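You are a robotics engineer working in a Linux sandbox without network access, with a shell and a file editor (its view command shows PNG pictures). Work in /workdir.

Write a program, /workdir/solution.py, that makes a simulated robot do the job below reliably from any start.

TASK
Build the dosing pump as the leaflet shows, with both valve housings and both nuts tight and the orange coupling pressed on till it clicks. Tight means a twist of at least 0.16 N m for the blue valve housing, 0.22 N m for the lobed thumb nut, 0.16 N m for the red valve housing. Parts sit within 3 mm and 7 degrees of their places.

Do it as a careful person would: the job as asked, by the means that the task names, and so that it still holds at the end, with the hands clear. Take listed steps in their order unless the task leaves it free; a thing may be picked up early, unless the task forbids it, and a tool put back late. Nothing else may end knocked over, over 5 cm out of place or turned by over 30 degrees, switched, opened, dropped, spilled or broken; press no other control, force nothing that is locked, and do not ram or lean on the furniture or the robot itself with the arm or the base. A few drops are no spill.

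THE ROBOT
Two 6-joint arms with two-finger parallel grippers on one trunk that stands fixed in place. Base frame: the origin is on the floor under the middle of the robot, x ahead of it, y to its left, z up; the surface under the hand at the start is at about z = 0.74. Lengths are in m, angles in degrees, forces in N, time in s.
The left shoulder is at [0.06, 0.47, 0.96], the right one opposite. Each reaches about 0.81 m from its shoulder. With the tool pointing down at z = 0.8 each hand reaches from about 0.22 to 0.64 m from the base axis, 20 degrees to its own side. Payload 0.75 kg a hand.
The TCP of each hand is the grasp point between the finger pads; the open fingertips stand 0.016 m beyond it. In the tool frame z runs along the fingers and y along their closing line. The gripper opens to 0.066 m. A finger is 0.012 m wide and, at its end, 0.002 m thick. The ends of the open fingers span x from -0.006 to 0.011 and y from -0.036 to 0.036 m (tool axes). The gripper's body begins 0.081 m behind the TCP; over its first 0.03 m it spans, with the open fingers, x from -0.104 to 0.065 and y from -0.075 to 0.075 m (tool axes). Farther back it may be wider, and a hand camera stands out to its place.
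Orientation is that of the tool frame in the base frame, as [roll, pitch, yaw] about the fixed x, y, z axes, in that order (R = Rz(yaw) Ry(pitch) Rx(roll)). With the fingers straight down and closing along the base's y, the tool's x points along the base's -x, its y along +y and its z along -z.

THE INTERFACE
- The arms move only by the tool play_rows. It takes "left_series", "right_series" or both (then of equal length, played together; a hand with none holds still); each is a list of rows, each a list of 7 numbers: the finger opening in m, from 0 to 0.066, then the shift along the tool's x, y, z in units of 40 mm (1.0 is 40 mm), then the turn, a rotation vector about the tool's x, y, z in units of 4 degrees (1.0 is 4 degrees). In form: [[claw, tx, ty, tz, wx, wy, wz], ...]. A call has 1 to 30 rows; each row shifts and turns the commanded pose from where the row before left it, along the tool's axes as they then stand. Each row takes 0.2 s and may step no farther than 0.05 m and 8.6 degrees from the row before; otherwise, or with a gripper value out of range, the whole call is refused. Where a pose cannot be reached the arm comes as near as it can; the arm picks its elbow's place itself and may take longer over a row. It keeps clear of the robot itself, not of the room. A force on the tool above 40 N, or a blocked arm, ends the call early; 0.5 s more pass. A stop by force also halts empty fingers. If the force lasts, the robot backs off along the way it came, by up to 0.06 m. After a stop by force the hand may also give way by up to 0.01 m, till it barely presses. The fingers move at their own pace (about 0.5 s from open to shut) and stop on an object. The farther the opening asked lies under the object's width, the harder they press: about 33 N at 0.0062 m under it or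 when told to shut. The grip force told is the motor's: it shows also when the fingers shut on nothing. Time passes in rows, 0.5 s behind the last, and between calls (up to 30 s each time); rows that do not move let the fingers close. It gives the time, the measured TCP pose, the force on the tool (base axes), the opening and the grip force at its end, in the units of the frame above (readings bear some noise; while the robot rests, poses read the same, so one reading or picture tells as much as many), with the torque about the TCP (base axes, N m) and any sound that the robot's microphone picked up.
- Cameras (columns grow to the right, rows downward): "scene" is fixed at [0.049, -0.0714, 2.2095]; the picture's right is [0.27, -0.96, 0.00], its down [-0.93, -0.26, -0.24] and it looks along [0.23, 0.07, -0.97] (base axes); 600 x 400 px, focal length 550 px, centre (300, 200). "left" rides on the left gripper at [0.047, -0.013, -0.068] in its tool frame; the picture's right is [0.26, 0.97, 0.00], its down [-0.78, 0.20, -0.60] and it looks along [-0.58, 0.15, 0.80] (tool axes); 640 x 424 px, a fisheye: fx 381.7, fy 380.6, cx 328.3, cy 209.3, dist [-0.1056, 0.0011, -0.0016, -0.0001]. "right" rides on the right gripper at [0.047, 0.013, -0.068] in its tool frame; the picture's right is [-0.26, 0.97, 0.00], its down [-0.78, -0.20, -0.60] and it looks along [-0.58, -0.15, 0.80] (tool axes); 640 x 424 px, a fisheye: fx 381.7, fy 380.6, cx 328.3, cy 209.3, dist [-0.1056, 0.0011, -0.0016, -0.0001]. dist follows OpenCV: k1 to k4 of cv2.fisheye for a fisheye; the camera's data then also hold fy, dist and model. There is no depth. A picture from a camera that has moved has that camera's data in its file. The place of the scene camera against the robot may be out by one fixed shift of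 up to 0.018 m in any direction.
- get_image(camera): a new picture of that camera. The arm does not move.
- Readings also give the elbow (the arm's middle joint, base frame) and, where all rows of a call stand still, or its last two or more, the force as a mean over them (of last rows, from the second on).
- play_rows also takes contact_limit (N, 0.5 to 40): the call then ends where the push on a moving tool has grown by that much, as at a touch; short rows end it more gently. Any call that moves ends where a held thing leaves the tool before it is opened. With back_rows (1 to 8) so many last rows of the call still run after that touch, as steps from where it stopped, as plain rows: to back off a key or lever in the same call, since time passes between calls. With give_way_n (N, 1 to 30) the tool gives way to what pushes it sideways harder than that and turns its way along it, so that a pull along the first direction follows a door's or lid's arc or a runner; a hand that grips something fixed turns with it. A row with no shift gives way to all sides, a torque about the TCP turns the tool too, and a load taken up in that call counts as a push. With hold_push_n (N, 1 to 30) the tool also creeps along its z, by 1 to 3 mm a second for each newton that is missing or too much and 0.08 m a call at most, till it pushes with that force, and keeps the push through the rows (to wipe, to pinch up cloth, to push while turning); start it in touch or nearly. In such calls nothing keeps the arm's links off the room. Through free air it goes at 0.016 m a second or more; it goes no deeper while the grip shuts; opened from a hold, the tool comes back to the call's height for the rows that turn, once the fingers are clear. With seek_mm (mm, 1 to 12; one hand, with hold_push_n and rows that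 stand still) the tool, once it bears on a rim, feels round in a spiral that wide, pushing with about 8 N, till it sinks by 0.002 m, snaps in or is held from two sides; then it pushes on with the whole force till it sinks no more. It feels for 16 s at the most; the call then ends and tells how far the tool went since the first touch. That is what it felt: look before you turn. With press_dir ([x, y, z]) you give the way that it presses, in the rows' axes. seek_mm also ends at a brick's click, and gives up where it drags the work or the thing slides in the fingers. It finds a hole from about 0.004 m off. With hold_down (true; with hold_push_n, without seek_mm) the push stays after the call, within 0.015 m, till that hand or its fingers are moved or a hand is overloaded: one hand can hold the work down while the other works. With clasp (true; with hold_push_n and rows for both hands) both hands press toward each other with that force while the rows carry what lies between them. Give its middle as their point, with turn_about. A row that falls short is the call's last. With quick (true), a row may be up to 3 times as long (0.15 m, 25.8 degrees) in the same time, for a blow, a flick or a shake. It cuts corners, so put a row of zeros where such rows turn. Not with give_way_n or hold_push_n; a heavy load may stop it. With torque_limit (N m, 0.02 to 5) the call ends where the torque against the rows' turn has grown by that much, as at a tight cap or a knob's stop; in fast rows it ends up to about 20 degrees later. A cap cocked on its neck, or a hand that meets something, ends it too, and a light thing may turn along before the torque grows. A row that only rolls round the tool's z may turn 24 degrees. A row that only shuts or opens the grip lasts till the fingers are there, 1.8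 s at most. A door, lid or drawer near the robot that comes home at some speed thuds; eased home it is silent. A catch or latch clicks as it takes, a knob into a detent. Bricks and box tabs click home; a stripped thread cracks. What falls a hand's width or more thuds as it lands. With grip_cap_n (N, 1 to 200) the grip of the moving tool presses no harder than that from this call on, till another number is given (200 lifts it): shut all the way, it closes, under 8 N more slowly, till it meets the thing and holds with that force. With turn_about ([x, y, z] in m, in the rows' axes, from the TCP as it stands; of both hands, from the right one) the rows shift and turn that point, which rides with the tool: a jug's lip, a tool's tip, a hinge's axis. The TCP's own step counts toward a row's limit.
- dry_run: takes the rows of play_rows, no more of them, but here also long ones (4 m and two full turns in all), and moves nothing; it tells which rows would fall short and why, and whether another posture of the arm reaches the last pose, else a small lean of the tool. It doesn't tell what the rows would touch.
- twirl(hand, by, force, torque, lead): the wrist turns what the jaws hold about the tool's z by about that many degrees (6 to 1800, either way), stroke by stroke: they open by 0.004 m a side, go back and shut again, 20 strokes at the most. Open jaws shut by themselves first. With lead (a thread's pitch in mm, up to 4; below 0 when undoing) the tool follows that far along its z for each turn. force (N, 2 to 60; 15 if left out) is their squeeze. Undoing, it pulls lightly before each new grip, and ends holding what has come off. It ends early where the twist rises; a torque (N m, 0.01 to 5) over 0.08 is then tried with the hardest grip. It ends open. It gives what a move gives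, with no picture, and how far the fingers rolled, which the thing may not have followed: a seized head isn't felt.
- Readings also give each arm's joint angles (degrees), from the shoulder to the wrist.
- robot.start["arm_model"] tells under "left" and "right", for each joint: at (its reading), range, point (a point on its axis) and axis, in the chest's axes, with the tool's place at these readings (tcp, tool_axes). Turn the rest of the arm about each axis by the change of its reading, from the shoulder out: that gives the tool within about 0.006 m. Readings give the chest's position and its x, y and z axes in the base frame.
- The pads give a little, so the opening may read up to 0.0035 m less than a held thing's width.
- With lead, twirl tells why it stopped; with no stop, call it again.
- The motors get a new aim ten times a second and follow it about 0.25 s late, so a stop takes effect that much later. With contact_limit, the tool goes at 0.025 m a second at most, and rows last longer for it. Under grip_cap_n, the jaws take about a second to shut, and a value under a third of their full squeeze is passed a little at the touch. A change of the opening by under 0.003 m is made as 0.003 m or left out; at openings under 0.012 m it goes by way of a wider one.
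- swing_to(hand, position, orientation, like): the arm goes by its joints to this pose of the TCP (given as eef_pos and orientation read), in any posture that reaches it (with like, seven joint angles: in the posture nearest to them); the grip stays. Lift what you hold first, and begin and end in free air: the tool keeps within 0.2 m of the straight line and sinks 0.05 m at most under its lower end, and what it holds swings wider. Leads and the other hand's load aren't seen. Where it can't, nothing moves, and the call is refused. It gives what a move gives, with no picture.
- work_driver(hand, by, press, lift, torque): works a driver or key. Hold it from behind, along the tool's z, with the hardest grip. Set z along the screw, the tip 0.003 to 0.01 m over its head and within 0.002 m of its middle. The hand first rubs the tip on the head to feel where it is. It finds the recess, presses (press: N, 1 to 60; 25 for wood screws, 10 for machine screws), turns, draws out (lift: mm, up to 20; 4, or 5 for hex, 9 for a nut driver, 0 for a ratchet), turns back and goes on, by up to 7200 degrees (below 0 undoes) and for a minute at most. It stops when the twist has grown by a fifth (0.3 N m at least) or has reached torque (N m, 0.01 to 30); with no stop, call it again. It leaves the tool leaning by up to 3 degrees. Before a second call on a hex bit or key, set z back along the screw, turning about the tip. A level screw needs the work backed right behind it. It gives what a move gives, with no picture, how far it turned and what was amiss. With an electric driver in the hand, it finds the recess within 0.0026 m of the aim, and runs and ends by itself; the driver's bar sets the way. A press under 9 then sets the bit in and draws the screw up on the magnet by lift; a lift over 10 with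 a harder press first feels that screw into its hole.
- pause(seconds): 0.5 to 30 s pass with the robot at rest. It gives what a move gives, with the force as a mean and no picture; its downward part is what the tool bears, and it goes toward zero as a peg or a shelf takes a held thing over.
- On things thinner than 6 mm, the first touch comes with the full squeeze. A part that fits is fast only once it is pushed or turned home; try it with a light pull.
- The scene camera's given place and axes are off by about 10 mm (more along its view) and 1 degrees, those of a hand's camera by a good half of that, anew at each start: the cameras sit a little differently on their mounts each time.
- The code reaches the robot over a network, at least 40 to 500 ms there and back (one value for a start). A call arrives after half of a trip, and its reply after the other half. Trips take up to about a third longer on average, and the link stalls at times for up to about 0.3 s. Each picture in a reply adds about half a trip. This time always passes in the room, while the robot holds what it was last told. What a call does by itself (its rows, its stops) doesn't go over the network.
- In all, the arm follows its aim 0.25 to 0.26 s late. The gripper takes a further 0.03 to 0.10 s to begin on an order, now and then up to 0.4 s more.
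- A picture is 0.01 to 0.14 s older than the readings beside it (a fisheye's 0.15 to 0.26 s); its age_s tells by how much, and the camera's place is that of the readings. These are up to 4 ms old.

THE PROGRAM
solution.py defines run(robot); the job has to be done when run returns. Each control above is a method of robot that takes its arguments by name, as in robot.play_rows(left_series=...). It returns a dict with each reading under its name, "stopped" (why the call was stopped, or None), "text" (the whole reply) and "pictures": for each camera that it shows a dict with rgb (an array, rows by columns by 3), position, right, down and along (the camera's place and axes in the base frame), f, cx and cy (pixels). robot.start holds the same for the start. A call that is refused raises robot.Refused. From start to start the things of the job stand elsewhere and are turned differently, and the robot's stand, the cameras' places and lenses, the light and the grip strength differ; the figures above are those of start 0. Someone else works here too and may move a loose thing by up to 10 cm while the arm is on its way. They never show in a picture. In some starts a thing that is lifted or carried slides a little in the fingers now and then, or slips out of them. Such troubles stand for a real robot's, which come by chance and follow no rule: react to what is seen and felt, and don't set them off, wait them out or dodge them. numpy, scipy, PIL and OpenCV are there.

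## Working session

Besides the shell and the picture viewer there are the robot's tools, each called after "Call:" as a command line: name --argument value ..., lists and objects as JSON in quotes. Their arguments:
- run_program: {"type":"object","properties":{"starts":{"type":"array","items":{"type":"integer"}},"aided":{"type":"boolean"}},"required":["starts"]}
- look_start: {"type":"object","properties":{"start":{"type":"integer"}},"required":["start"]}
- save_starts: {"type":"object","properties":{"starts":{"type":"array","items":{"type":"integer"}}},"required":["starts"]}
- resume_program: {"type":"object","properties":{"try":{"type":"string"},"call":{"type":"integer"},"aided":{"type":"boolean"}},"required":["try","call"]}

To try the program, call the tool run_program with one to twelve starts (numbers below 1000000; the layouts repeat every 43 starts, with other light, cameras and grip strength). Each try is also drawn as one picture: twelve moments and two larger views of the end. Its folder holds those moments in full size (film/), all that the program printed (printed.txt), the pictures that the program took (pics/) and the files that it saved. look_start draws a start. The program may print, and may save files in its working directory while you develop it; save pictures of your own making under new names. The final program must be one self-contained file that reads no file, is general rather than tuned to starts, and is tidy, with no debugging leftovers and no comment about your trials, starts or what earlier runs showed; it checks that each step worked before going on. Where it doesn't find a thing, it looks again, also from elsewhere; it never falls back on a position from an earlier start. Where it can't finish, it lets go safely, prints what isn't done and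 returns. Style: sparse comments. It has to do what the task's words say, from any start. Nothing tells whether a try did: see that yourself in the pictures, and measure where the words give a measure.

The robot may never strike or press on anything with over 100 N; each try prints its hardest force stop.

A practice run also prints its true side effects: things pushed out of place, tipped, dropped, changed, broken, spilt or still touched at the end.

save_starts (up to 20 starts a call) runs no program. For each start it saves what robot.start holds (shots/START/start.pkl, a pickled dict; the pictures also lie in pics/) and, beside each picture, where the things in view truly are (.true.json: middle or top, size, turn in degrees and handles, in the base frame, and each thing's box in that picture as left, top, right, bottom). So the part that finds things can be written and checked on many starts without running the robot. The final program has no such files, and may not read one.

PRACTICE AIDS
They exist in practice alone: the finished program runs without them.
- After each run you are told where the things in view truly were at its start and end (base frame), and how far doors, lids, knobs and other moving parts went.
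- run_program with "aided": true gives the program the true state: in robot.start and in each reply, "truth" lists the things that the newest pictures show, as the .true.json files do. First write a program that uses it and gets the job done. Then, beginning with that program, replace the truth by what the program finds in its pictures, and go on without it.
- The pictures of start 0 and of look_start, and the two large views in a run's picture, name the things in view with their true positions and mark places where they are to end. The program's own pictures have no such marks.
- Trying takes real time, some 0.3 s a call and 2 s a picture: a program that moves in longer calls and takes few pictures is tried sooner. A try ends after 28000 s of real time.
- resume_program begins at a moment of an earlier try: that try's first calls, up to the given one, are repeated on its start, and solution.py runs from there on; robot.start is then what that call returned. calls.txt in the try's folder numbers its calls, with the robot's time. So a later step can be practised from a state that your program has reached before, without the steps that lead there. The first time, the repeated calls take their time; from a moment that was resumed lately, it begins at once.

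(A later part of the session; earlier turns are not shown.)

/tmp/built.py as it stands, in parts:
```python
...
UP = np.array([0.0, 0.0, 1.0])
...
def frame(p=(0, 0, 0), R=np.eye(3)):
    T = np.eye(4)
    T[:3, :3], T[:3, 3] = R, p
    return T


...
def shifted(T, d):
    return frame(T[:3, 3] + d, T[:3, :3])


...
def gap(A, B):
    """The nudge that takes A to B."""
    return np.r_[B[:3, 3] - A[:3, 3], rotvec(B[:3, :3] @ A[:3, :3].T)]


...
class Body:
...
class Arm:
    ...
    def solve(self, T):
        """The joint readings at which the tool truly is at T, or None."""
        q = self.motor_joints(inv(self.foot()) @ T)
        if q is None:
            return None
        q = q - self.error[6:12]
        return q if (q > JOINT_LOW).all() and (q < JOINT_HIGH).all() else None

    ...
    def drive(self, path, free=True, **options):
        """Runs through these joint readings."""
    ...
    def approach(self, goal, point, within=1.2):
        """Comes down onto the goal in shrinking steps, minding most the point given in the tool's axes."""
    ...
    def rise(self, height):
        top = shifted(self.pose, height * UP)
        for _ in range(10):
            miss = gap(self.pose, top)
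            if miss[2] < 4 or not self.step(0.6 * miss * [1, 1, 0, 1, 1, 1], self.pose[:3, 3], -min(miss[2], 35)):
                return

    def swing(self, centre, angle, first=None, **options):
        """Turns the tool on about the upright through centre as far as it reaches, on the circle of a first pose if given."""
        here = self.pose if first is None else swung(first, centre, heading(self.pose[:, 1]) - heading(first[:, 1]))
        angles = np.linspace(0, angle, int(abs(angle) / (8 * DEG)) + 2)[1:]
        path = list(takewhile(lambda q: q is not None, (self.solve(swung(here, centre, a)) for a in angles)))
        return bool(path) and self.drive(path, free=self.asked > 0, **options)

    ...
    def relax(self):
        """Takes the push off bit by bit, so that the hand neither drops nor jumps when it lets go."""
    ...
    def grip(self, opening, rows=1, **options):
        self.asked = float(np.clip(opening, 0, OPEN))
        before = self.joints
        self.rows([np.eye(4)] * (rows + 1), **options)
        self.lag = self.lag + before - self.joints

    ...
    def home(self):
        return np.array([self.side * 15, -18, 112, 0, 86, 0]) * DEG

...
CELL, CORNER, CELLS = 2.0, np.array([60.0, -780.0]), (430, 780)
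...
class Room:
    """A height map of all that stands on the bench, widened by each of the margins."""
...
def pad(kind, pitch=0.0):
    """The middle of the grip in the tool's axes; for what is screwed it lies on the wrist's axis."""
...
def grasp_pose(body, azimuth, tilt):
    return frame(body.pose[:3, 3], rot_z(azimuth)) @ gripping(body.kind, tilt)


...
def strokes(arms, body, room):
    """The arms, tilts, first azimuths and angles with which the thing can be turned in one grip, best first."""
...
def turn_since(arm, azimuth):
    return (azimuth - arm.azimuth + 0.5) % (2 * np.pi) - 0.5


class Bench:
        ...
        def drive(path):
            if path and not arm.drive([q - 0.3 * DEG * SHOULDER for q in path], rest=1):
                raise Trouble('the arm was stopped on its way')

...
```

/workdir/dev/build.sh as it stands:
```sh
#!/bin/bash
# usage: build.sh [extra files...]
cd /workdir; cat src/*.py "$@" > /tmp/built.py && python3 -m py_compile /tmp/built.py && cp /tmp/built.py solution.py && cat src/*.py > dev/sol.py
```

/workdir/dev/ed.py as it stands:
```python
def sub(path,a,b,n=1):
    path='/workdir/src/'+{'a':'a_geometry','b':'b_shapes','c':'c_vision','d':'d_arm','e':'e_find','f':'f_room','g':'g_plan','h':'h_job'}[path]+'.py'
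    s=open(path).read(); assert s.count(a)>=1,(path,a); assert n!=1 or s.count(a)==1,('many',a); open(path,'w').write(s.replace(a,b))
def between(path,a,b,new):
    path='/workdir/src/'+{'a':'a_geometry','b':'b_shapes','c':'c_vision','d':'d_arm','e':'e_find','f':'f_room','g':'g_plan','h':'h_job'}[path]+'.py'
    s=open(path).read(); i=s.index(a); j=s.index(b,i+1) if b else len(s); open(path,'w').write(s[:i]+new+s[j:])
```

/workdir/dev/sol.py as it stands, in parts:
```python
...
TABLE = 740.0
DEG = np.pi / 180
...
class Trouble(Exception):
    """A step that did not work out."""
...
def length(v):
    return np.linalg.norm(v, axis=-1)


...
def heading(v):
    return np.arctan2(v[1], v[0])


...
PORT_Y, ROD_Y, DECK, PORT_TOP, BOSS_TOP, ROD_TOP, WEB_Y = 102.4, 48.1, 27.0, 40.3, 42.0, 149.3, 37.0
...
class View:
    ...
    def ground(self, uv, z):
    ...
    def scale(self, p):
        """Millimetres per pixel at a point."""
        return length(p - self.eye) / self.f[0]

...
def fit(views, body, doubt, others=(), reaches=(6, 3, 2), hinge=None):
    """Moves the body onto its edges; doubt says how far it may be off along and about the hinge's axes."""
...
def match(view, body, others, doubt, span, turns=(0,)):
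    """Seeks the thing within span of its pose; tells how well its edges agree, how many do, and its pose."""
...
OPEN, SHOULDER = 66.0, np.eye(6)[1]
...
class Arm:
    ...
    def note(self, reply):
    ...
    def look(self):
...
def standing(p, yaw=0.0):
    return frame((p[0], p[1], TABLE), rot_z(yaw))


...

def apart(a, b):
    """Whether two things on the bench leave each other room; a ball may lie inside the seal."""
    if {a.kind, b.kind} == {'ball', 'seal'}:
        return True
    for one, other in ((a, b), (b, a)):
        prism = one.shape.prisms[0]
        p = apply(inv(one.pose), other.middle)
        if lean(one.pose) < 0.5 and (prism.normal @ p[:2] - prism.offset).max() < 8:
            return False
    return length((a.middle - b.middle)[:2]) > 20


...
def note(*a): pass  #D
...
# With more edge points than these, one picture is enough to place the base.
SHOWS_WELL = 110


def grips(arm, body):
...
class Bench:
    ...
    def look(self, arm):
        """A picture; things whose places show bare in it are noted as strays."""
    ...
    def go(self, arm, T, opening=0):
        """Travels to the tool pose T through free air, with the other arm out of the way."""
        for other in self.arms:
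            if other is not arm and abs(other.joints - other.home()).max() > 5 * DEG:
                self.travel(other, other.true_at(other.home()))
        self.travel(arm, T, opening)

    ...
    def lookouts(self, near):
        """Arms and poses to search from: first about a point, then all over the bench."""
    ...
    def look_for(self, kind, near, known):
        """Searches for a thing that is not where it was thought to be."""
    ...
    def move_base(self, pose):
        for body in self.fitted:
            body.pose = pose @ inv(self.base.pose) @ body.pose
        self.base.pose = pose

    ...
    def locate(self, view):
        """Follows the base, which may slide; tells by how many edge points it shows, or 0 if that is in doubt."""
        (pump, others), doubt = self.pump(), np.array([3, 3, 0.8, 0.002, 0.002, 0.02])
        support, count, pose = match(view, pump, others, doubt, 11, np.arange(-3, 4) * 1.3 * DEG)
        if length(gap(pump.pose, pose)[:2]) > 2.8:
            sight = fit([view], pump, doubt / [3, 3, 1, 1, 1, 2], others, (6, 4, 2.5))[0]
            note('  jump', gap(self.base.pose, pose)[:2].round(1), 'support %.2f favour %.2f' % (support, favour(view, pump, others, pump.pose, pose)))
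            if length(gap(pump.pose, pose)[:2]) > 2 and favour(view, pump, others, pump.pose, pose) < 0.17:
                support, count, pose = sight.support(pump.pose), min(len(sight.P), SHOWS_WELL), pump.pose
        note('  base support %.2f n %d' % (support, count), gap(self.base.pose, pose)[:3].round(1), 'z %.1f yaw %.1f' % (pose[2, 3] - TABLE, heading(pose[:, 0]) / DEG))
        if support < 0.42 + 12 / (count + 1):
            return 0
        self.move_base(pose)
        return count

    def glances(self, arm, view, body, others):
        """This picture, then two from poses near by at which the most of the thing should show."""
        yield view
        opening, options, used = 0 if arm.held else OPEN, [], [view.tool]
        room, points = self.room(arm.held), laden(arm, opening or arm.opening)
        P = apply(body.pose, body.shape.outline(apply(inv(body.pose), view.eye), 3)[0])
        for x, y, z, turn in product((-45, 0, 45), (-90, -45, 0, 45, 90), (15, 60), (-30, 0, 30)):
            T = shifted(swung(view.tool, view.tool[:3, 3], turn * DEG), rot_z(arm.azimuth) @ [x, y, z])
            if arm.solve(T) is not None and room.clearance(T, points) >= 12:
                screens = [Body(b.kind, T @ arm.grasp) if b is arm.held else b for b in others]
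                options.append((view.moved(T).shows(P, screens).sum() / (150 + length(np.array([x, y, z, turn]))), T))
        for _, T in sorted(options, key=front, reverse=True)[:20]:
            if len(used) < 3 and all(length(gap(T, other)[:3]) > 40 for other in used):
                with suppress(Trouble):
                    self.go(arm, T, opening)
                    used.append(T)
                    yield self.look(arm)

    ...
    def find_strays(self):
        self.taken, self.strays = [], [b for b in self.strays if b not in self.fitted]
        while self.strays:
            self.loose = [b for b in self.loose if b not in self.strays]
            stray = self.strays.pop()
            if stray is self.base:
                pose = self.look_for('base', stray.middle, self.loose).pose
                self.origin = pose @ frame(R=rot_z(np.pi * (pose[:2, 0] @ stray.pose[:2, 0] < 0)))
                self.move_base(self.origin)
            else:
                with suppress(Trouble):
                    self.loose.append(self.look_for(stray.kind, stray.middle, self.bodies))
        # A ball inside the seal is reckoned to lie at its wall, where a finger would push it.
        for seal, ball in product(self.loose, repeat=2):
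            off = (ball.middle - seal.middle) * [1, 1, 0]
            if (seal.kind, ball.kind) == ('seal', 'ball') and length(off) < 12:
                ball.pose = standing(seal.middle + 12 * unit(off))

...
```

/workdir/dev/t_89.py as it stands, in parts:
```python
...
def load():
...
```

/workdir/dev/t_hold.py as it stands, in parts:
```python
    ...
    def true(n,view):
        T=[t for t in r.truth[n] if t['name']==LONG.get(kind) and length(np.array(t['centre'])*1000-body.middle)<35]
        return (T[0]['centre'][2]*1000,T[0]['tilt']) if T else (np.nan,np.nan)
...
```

```bash
cd /workdir/dev; cat > e2.py <<'E'
from ed import *
sub('e',"""def apart(a, b):""","""def blobs(view, colour, z):
    \"\"\"The middles, at that height, of the large patches of a colour.\"\"\"
    _, _, stats, middles = cv2.connectedComponentsWithStats(np.uint8(view.colour[colour] & ~view.hidden))
    return [p for p, area in zip(view.ground(middles[1:], z), stats[1:, 4]) if area * view.scale(p) ** 2 > 400]


def apart(a, b):""")
sub('h',"""        (pump, others), doubt = self.pump(), np.array([3, 3, 0.8, 0.002, 0.002, 0.02])
        support, count, pose = match(view, pump, others, doubt, 11, np.arange(-3, 4) * 1.3 * DEG)
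""","""        pump, others = self.pump()
        support, count, pose = match(view, pump, others, BASE_DOUBT, 11, np.arange(-3, 4) * 1.3 * DEG)
""")
sub('h',"""fit([view], pump, doubt / [3, 3, 1, 1, 1, 2]""","""fit([view], pump, BASE_DOUBT / [3, 3, 1, 1, 1, 2]""")
sub('h',"""SHOWS_WELL = 110
""","""SHOWS_WELL = 110
BASE_DOUBT = np.array([3, 3, 0.8, 0.002, 0.002, 0.02])
""")
sub('h',"""    def glances(self, arm, view, body, others):""","""    def look_for_pump(self):
        \"\"\"Searches for the base by the two housings on it; tells its pose.\"\"\"
        pump, others = self.pump()
        for arm, T in self.lookouts(pump.middle):
            try:
                self.go(arm, T, 0 if arm.held else OPEN)
            except Trouble:
                continue
            view = self.look(arm)
            for blue, red in product(*(blobs(view, colour, TABLE + 48) for colour in ('blue', 'red'))):
                if abs(length(blue - red) - 2 * PORT_Y) < 25:
                    pump.pose = standing((blue + red) / 2, heading(blue - red) - np.pi / 2)
                    for span in (20, 11):
                        support, count, pump.pose = match(view, pump, others, BASE_DOUBT, span, np.arange(-4, 5) * 1.3 * DEG)
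                    note('  pump %.2f %d' % (support, count), pump.pose[:3, 3].round(), round(heading(pump.pose[:, 0]) / DEG))
                    if support > 0.42 + 12 / (count + 1):
                        return pump.pose
        raise Trouble('no base is to be seen')

    def glances(self, arm, view, body, others):""")
sub('h',"""            if stray is self.base:
                pose = self.look_for('base', stray.middle, self.loose).pose
""","""            if stray is self.base and {'blue', 'red'} <= {b.kind for b in self.fitted}:
                self.move_base(self.look_for_pump())
            elif stray is self.base:
                pose = self.look_for('base', stray.middle, self.loose).pose
""")
E
python3 e2.py; cd ..; dev/build.sh dev/wrap.py; cd dev; cat > t_90.py <<'E'
from t_89 import *
import sol
sol.note=print
job,views,found=load()
for k,v in enumerate(views[4:]):
    job.lookouts=lambda near:[(job.arms[0],None)]
    job.go=lambda *a:None
    job.look=lambda arm:v
    try: print(k+4,job.look_for_pump()[:3,3].round())
    except Trouble: pass
E
timeout 400 python3 t_90.py; python3 - <<'E'
import json,glob
f=sorted(glob.glob('/workdir/shots/*/pics/*scene*.true.json'))
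print({t['name']:t['size'] for t in json.load(open(f[0]))['things']})
E
```

```text
  pump 0.64 1170 [413. -75. 740.] 32
19 [413. -75. 740.]
  pump 0.74 753 [413. -75. 740.] 32
21 [413. -75. 740.]
{'valve seat': [0.024, 0.024, 0.02], 'ball cage': [0.024, 0.024, 0.023], 'brass spacer': [0.02, 0.02, 0.011], 'valve ball': [0.016, 0.016, 0.016], 'barrel seal': [0.045, 0.045, 0.008], 'pump barrel': [0.043, 0.043, 0.074], 'pump piston': [0.033, 0.033, 0.131], 'rod gland': [0.043, 0.043, 0.034], 'pump yoke': [0.128, 0.042, 0.01], 'stroke sleeve': [0.022, 0.022, 0.022], 'blue valve housing': [0.042, 0.042, 0.05], 'lobed thumb nut': [0.034, 0.034, 0.024], 'red valve housing': [0.042, 0.042, 0.068]}
```

```bash
cd /workdir/dev; python3 - <<'E'
import json,glob,re
for f in sorted(glob.glob('/workdir/shots/*/pics/*.true.json')):
    for t in json.load(open(f))['things']:
        if max(t['size'])>0.15: print(f.split('/')[3],t['name'],t['centre'],t['yaw'],end='; ')
E
sed -i 's/^bases=\[b\[:2\] for b in bases\].*/bases=[(np.array([x,y]),w) for x in (400,440,480,510) for y in (-55,0,30) for w in (-12,0,12)]/' t_91.py; timeout 400 python3 t_91.py
```

```text
0 []
[400 -55]  -12  | l 7/100 l 7/100 | r 7/105 r 7/105 | r14/135 r14/145 | r 0/240 r 0/240
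[400 -55]    0  | l 7/105 l 7/105 | r 7/105 r 7/105 | r 7/125 r 7/135 | r 0/240 r 0/240
[400 -55]   12  | l 7/100 l 7/100 | r 7/105 r 7/105 | r 7/155 r 7/165 | r 0/240 r 0/240
[400   0]  -12  | l 7/100 l 7/100 | r 7/100 r 7/100 | l 0/240 l 0/240 | r 0/240 r 0/240
[400   0]    0  | l 7/100 l 7/100 | r 7/100 r 7/100 | l 0/240 l 0/240 | r 0/240 r 0/240
[400   0]   12  | l 7/100 l 7/100 | r 7/100 r 7/100 | l 0/240 l 0/240 | r 0/240 r 0/240
[400  30]  -12  | l 7/105 l 7/105 | r 7/105 r 7/105 | l 0/240 l 0/240 | r 7/190 r 7/195
[400  30]    0  | l 7/100 l 7/100 | r 7/100 r 7/100 | l 0/240 l 0/240 | r 7/165 r 7/175
[400  30]   12  | l 7/105 l 7/105 | r 7/105 r 7/105 | l 0/240 l 0/240 | r 7/135 r 7/140
[440 -55]  -12  | l 7/100 l 7/100 | r 7/100 r 7/100 | r22/110 r14/ 75 | r 0/240 r 0/240
[440 -55]    0  | l 7/105 l 7/105 | r 7/105 r 7/105 | r14/ 90 r14/ 90 | r 0/240 r 0/240
[440 -55]   12  | l 7/105 l 7/105 | r 7/100 r 7/100 | r14/110 r14/115 | r 0/240 r 0/240
[440   0]  -12  | l 7/105 l 7/105 | r 7/105 r 7/105 | l14/145 l 7/125 | r 7/185 r 7/190
[440   0]    0  | l 7/100 l 7/100 | r 7/100 r 7/100 | l 7/155 l 7/165 | r 7/155 r 7/165
[440   0]   12  | l 7/105 l 7/105 | r 7/105 r 7/105 | l 7/185 l 7/190 | r14/145 r 7/125
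[440  30]  -12  | l 7/100 l 7/100 | r 7/105 r 7/105 | l 0/240 l 0/240 | r14/125 r14/130
[440  30]    0  | l 7/100 l 7/100 | r 7/100 r 7/100 | l 0/240 l 0/240 | r14/110 r14/115
[440  30]   12  | l 7/100 l 7/100 | r 7/ 95 r 7/ 95 | l 0/240 l 0/240 | r14/ 90 r14/100
[480 -55]  -12  | l14/ 70 l14/ 65 | r 7/105 r 7/105 | r29/ 95 l29/ 80 | r 0/240 r 0/240
[480 -55]    0  | l 7/ 90 l 7/ 90 | r 7/105 r 7/105 | r29/105 l29/ 85 | r 7/195 r 0/240
[480 -55]   12  | l 7/100 l 7/100 | r 7/105 r 7/105 | r22/ 90 l29/ 95 | r 7/165 r 7/170
[480   0]  -12  | l 7/100 l 7/100 | r 7/105 r 7/105 | l22/115 l22/115 | r14/115 r14/120
[480   0]    0  | l 7/100 l 7/100 | r 7/100 r 7/100 | l14/100 l14/105 | r14/100 r14/105
[480   0]   12  | l 7/105 l 7/105 | r 7/ 70 r 7/ 70 | l14/115 l14/120 | r22/115 r22/110
[480  30]  -12  | l 7/105 l 7/105 | r 7/100 r 7/100 | l14/135 l14/135 | r22/100 r22/100
[480  30]    0  | l 7/100 l 7/100 | r 7/ 80 r 7/ 80 | l 7/125 l 7/135 | r22/ 90 r22/ 90
[480  30]   12  | l 7/100 l 7/100 | r14/ 65 r14/ 65 | l 7/155 l 7/165 | r29/105 r22/ 80
[510 -55]  -12  | l22/ 65 l22/ 65 | r 7/100 r 7/100 | r29/ 60 l36/ 75 | r 7/125 r 7/135
[510 -55]    0  | l14/ 75 l14/ 70 | r 7/105 r 7/105 | r29/ 75 l36/ 85 | r14/135 r14/140
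[510 -55]   12  | l14/105 l14/105 | r 0/ 75 r 0/ 75 | l36/ 90 l29/ 70 | r14/115 r14/120
[510   0]  -12  | l14/ 80 l14/ 80 | r 7/105 r 7/105 | l29/105 l22/ 75 | r22/100 r22/105
[510   0]    0  | l 7/100 l 7/100 | r14/ 85 r 7/ 70 | l22/ 90 l22/ 90 | r22/ 90 r22/ 90
[510   0]   12  | l 7/105 l 7/105 | r14/ 55 r14/ 55 | l22/100 l22/105 | r29/105 r22/ 75
[510  30]  -12  | l 7/100 l 7/100 | r14/ 95 r14/ 95 | l22/110 l22/115 | r29/ 95 r29/ 95
[510  30]    0  | l 7/100 l 7/100 | r14/ 70 r14/ 70 | l14/100 l14/100 | r29/ 85 r29/ 85
[510  30]   12  | l 7/100 l 7/100 | r22/ 60 r22/ 60 | l14/115 l14/120 | r29/ 75 r29/ 75
```

```bash
cd /workdir; python3 dev/final.py; python3 -m py_compile solution.py && diff sol_068.py solution.py; python3 -m pyflakes solution.py 2>&1 | head; cp solution.py sol_070.py; cp -r src src_070; ls runs | tail -30 | tr '\n' ' '
```

```text
unused in outline {'eye', 'step'}
2524 lines
1081a1082,1087
> def blobs(view, colour, z):
>     """The middles, at that height, of the large patches of a colour."""
>     _, _, stats, middles = cv2.connectedComponentsWithStats(np.uint8(view.colour[colour] & ~view.hidden))
>     return [p for p, area in zip(view.ground(middles[1:], z), stats[1:, 4]) if area * view.scale(p) ** 2 > 400]
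> 
> 
1611a1618
> BASE_DOUBT = np.array([3, 3, 0.8, 0.002, 0.002, 0.02])
1802,1803c1809,1810
<         (pump, others), doubt = self.pump(), np.array([3, 3, 0.8, 0.002, 0.002, 0.02])
<         support, count, pose = match(view, pump, others, doubt, 11, np.arange(-3, 4) * 1.3 * DEG)
---
>         pump, others = self.pump()
>         support, count, pose = match(view, pump, others, BASE_DOUBT, 11, np.arange(-3, 4) * 1.3 * DEG)
1805c1812
<             sight = fit([view], pump, doubt / [3, 3, 1, 1, 1, 2], others, (6, 4, 2.5))[0]
---
>             sight = fit([view], pump, BASE_DOUBT / [3, 3, 1, 1, 1, 2], others, (6, 4, 2.5))[0]
1812a1820,1837
>     def look_for_pump(self):
>         """Searches for the base by the two housings on it; tells its pose."""
>         pump, others = self.pump()
>         for arm, T in self.lookouts(pump.middle):
>             try:
>                 self.go(arm, T, 0 if arm.held else OPEN)
>             except Trouble:
>                 continue
>             view = self.look(arm)
>             for blue, red in product(*(blobs(view, colour, TABLE + 48) for colour in ('blue', 'red'))):
>                 if abs(length(blue - red) - 2 * PORT_Y) < 25:
>                     pump.pose = standing((blue + red) / 2, heading(blue - red) - np.pi / 2)
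>                     for span in (20, 11):
>                         support, count, pump.pose = match(view, pump, others, BASE_DOUBT, span, np.arange(-4, 5) * 1.3 * DEG)
>                     if support > 0.42 + 12 / (count + 1):
>                         return pump.pose
>         raise Trouble('no base is to be seen')
> 
1848c1873,1875
<             if stray is self.base:
---
>             if stray is self.base and {'blue', 'red'} <= {b.kind for b in self.fitted}:
>                 self.move_base(self.look_for_pump())
>             elif stray is self.base:
1880a1908
>         self.doubted, self.unseen = {}, []
2265c2293,2294
<         for arm, tilt, start, angle in strokes(self.arms, body, self.room(body))[:5]:
---
>         room, home = self.room(body), Body(body.kind, self.spot(self.place_of(body), RESTS[body.kind]))
>         for arm, tilt, start, angle in strokes(self.arms, home, room)[:3] + strokes(self.arms, body, room)[:4]:
2304c2333
<             arm.swing(body.middle, turn_since(arm, start))
---
>             arm.swing(body.middle, turn_since(arm, start), shifted(goal, 6 * UP))
2364a2394
>             self.doubted[body.kind, self.place_of(body)] = body, inv(self.base.pose) @ body.pose
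2366a2397,2408
>     def reinstate(self, kind):
>         """A thing that was fitted, could not be made out there and is nowhere else counts as fitted again."""
>         for y in self.todo[kind]:
>             if (kind, y) in self.doubted:
>                 body, place = self.doubted.pop((kind, y))
>                 body.pose = self.base.pose @ place
>                 self.fitted.append(body)
>                 self.unseen.append(body)
>                 self.todo[kind].remove(y)
>                 return True
>         return False
> 
2373c2415,2417
<             if body.kind not in FASTENED and all(length((b.middle - body.middle)[:2]) > 25 for b in self.loose):
---
>             if body.kind in FASTENED or body in self.unseen:
>                 continue
>             if all(length((b.middle - body.middle)[:2]) > 25 for b in self.loose):
2450a2495,2496
>                 if f'no {NAMES[kind]} is to be seen' == str(trouble) and self.reinstate(kind):
>                     continue
2473c2519
<         print('The pump is built.')
---
>         print('The pump is built.', *(f'The {NAMES[body.kind]} could not be made out in its place.' for body in job.unseen))
python3.13: No module named pyflakes
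065_start298 065_start299 065_start300 065_start302 066_start1000 066_start1003 066_start1007 066_start1010 066_start1014 066_start1017 066_start1020 066_start1023 066_start1034 066_start1037 066_start1040 066_start1042 067_start1040 068_start1076 068_start1078 068_start1083 068_start1085 068_start1087 068_start1089 068_start1090 068_start1092 068_start1098 068_start1101 068_start1104 068_start1113 069_start1089 
```

```bash
cd /workdir; cat > dev/p_swing.py <<'E'

def run(robot):
    arms=[Arm(robot,n) for n in ('left','right')]
    for a in arms: a.drive([a.home()])
    for p,sel in (((470,-3),1),((470,-3),0),((440,-100),1)):
        arm=arms[sel]; body=Body('nut',frame((p[0],p[1],TABLE+139.3+30)))
        room=Room(np.full(CELLS,TABLE,np.float32),[])
        _,tilt,start,angle=strokes([arm],body,room)[0]
        if p[0]==470:
            _,tilt,start,angle=next(s for s in strokes([arm],body,room) if s[1]>25*DEG)
        print(arm.name,round(tilt/DEG),round(start/DEG),round(angle/DEG))
        goal=grasp_pose(body,start,tilt)
        arm.drive([arm.solve(shifted(goal,30*UP))],rest=1); arm.grip(43)
        for new in (0,0,1,1,1):
            arm.approach(goal,pad('nut'),1.4); a=gap(goal,arm.pose)[:3].round(1); n=len(arm.trace)
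            arm.grip(0); arm.swing(body.middle,-angle,rest=2)
            z1=arm.pose[2,3]-goal[2,3]
            arm.relax(); arm.grip(43); z2=arm.pose[2,3]-goal[2,3]
            arm.swing(body.middle,turn_since(arm,start),shifted(goal,6*UP) if new else None); time.sleep(0.35); arm.grip(43)
            print(' new',new,'approach',n,a,'z stroke %.1f relax %.1f'%(z1,z2),'back',gap(goal,arm.pose)[:3].round(1))
        arm.rise(30); arm.drive([arm.home()])
E
dev/build.sh dev/p_swing.py
```

```text
(no output)
```

Call:
run_program --starts '[1089,1092]' --aided true

```text
start 1089: the program ran to its end; ended at 307 s after 167 calls; force stops 0; side effects: none; picture: runs/070_start1089/film.png
truly, at the start (base frame, m): valve seat middle [0.368, 0.028, 0.75], turned -32.0 degrees; valve ball middle [0.605, -0.017, 0.748], turned 136.0 degrees; ball cage middle [0.302, -0.086, 0.751], turned 35.0 degrees; brass spacer middle [0.544, -0.151, 0.745], turned -35.0 degrees; valve seat middle [0.523, 0.333, 0.75], turned 45.0 degrees; valve ball middle [0.359, 0.155, 0.748], turned -83.0 degrees; ball cage middle [0.575, 0.085, 0.751], turned 159.0 degrees; brass spacer middle [0.701, -0.298, 0.745], turned -31.0 degrees; barrel seal middle [0.361, 0.226, 0.744], turned -122.0 degrees; pump barrel middle [0.458, 0.295, 0.777], turned 139.0 degrees; pump piston middle [0.493, -0.304, 0.805], turned -35.0 degrees; rod gland middle [0.416, -0.493, 0.757], turned -57.0 degrees; pump yoke middle [0.379, -0.294, 0.745], turned -112.0 degrees; stroke sleeve middle [0.492, -0.367, 0.751], turned -47.0 degrees; blue valve housing middle [0.646, 0.165, 0.765], turned -101.0 degrees; lobed thumb nut middle [0.409, -0.165, 0.752], turned -79.0 degrees
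truly, at the end (base frame, m): valve seat middle [0.368, 0.028, 0.75], turned -32.0 degrees; valve ball middle [0.605, -0.017, 0.748], turned 136.0 degrees; ball cage middle [0.302, -0.086, 0.751], turned 35.0 degrees; brass spacer middle [0.544, -0.151, 0.745], turned -35.0 degrees; valve seat middle [0.523, 0.333, 0.75], turned 45.0 degrees; valve ball middle [0.359, 0.155, 0.748], turned -83.0 degrees; ball cage middle [0.575, 0.085, 0.751], turned 159.0 degrees; brass spacer middle [0.701, -0.298, 0.745], turned -31.0 degrees; barrel seal middle [0.361, 0.226, 0.744], turned -122.0 degrees; pump barrel middle [0.458, 0.295, 0.777], turned 139.0 degrees; pump piston middle [0.493, -0.304, 0.805], turned -35.0 degrees; rod gland middle [0.416, -0.493, 0.757], turned -57.0 degrees; pump yoke middle [0.379, -0.294, 0.745], turned -112.0 degrees; stroke sleeve middle [0.492, -0.367, 0.751], turned -47.0 degrees; blue valve housing middle [0.646, 0.165, 0.765], turned -101.0 degrees; lobed thumb nut middle [0.409, -0.165, 0.752], turned -79.0 degrees
right 29 89 95
 new 0 approach 7 [ 0.2 -0.3  0.6] z stroke 2.0 relax 5.0 back [-0.4  1.7  5.8]
 new 0 approach 5 [-0.2  0.1 -1.1] z stroke -0.6 relax 2.9 back [-1.   0.   0.7]
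 new 1 approach 2 [-0.7 -0.3 -1.8] z stroke 1.2 relax 4.7 back [ 2.2 -0.6  6. ]
 new 1 approach 4 [ 0.  -0.1 -0.8] z stroke 3.6 relax 8.0 back [-0.8 -0.6  6.5]
 new 1 approach 4 [ 0.5 -0.1 -0.3] z stroke -0.6 relax 1.1 back [1.  0.6 6.4]
left 29 -9 95
 new 0 approach 5 [-0.1 -0.2 -1.1] z stroke 1.0 relax 5.1 back [0.9 3.7 4.3]
 new 0 approach 6 [ 0.2  0.5 -2. ] z stroke 1.0 relax 2.0 back [1.7 1.1 3.9]
 new 1 approach 3 [-0.5 -0.4  0.5] z stroke 2.2 relax 0.4 back [-0.3 -1.2  9. ]
 new 1 approach 4 [-0.7 -0.8 -1.1] z stroke 2.8 relax 9.9 back [0.7 0.6 2.3]
 new 1 approach 2 [ 0.6  0.6 -0.1] z stroke 3.4 relax 2.5 back [ 0.6 -0.7  7.5]
right 0 164 240
 new 0 approach 6 [ 1.3  0.2 -1. ] z stroke -0.1 relax 0.1 back [-4.2 -2.7 -3.1]
 new 0 approach 2 [-0.7 -0.7 -2.8] z stroke -5.1 relax -4.8 back [-1.9  1.5 -5.2]
 new 1 approach 6 [-0.   0.1 -0.4] z stroke -5.0 relax -8.3 back [ 1.9  1.4 13.4]
 new 1 approach 6 [0.7 0.3 0.3] z stroke -6.3 relax -5.9 back [2.4 0.1 8.1]
 new 1 approach 4 [-0.4 -0.3 -0.5] z stroke -8.8 relax -10.7 back [3.  1.1 9.5]

start 1092: the program ran to its end; ended at 336 s after 168 calls; force stops 0; side effects: none; picture: runs/070_start1092/film.png
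truly, at the start (base frame, m): valve seat middle [0.315, 0.214, 0.75], turned -32.0 degrees; valve ball middle [0.566, 0.146, 0.748], turned -71.0 degrees; ball cage middle [0.542, 0.399, 0.751], turned -11.0 degrees; brass spacer middle [0.451, -0.367, 0.745], turned 148.0 degrees; valve seat middle [0.379, 0.554, 0.75], turned -122.0 degrees; valve ball middle [0.385, 0.489, 0.748], turned 111.0 degrees; ball cage middle [0.618, 0.408, 0.751], turned 52.0 degrees; brass spacer middle [0.397, -0.055, 0.745], turned -155.0 degrees; barrel seal middle [0.382, 0.124, 0.744], turned 51.0 degrees; pump barrel middle [0.629, 0.238, 0.777], turned -1.0 degrees; pump piston middle [0.426, -0.311, 0.805], turned 55.0 degrees; rod gland middle [0.61, 0.052, 0.757], turned -116.0 degrees; pump yoke middle [0.526, -0.223, 0.745], turned -138.0 degrees; stroke sleeve middle [0.353, -0.224, 0.751], turned 85.0 degrees; blue valve housing middle [0.342, 0.271, 0.765], turned -101.0 degrees; lobed thumb nut middle [0.652, -0.209, 0.752], turned -82.0 degrees
truly, at the end (base frame, m): valve seat middle [0.315, 0.214, 0.75], turned -32.0 degrees; valve ball middle [0.566, 0.146, 0.748], turned -71.0 degrees; ball cage middle [0.542, 0.399, 0.751], turned -11.0 degrees; brass spacer middle [0.451, -0.367, 0.745], turned 148.0 degrees; valve seat middle [0.379, 0.554, 0.75], turned -122.0 degrees; valve ball middle [0.385, 0.489, 0.748], turned 111.0 degrees; ball cage middle [0.618, 0.408, 0.751], turned 52.0 degrees; brass spacer middle [0.397, -0.055, 0.745], turned -155.0 degrees; barrel seal middle [0.382, 0.124, 0.744], turned 51.0 degrees; pump barrel middle [0.629, 0.238, 0.777], turned -1.0 degrees; pump piston middle [0.426, -0.311, 0.805], turned 55.0 degrees; rod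 gland middle [0.61, 0.052, 0.757], turned -116.0 degrees; pump yoke middle [0.526, -0.223, 0.745], turned -138.0 degrees; stroke sleeve middle [0.353, -0.224, 0.751], turned 85.0 degrees; blue valve housing middle [0.342, 0.271, 0.765], turned -101.0 degrees; lobed thumb nut middle [0.652, -0.209, 0.752], turned -82.0 degrees
right 29 89 95
 new 0 approach 5 [ 0.5  0.6 -1.1] z stroke -1.6 relax 1.2 back [ 0.7  0.6 -0.4]
 new 0 approach 1 [ 0.7  0.6 -0.4] z stroke -0.2 relax 4.5 back [ 0.7 -0.6  3.9]
 new 1 approach 3 [0.7 0.3 0.4] z stroke -4.1 relax -0.3 back [ 0.4 -0.4  5. ]
 new 1 approach 4 [0.9 0.  0.6] z stroke -0.5 relax -2.4 back [ 1.7 -0.5  8.5]
 new 1 approach 4 [-0.1 -0.5  0.6] z stroke 1.5 relax 0.4 back [ 0.8 -0.1  7.4]
left 29 -9 95
 new 0 approach 6 [ 0.4 -0.4  0.3] z stroke 3.7 relax 4.7 back [ 2.3  4.5 10.1]
 new 0 approach 5 [-1.2 -1.  -2.1] z stroke 0.1 relax 3.4 back [-2.4  0.8  5.5]
 new 1 approach 3 [-0.6 -0.1 -0.2] z stroke 4.8 relax 10.8 back [0.4 0.6 6.4]
 new 1 approach 4 [ 0.3 -0.6 -0.2] z stroke 0.1 relax 0.5 back [0.3 0.1 5.3]
 new 1 approach 4 [ 0.7 -0.2  0.5] z stroke 1.3 relax 0.1 back [-1.2 -0.2  7. ]
right 0 164 240
 new 0 approach 5 [-0.2  0.1 -1.2] z stroke -11.5 relax -11.5 back [ -4.4   3.7 -15.9]
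 new 0 approach 9 [ 0.3 -0.4 -2.5] z stroke 0.0 relax 0.6 back [ 2.9  2.  -4.8]
 new 1 approach 7 [0.1 0.3 0.5] z stroke -5.8 relax -7.3 back [ 2.1  2.1 12.8]
 new 1 approach 3 [-1.1 -0.9 -0.8] z stroke -1.4 relax -1.6 back [ 2.4  3.1 13. ]
 new 1 approach 5 [-0.4 -0.4 -2.2] z stroke -5.2 relax -4.3 back [ 2.9  0.3 11.4]
```

```bash
cd /workdir; cp sol_070.py solution.py; python3 -m py_compile solution.py; grep -c "note('" solution.py
```

```text
0
```

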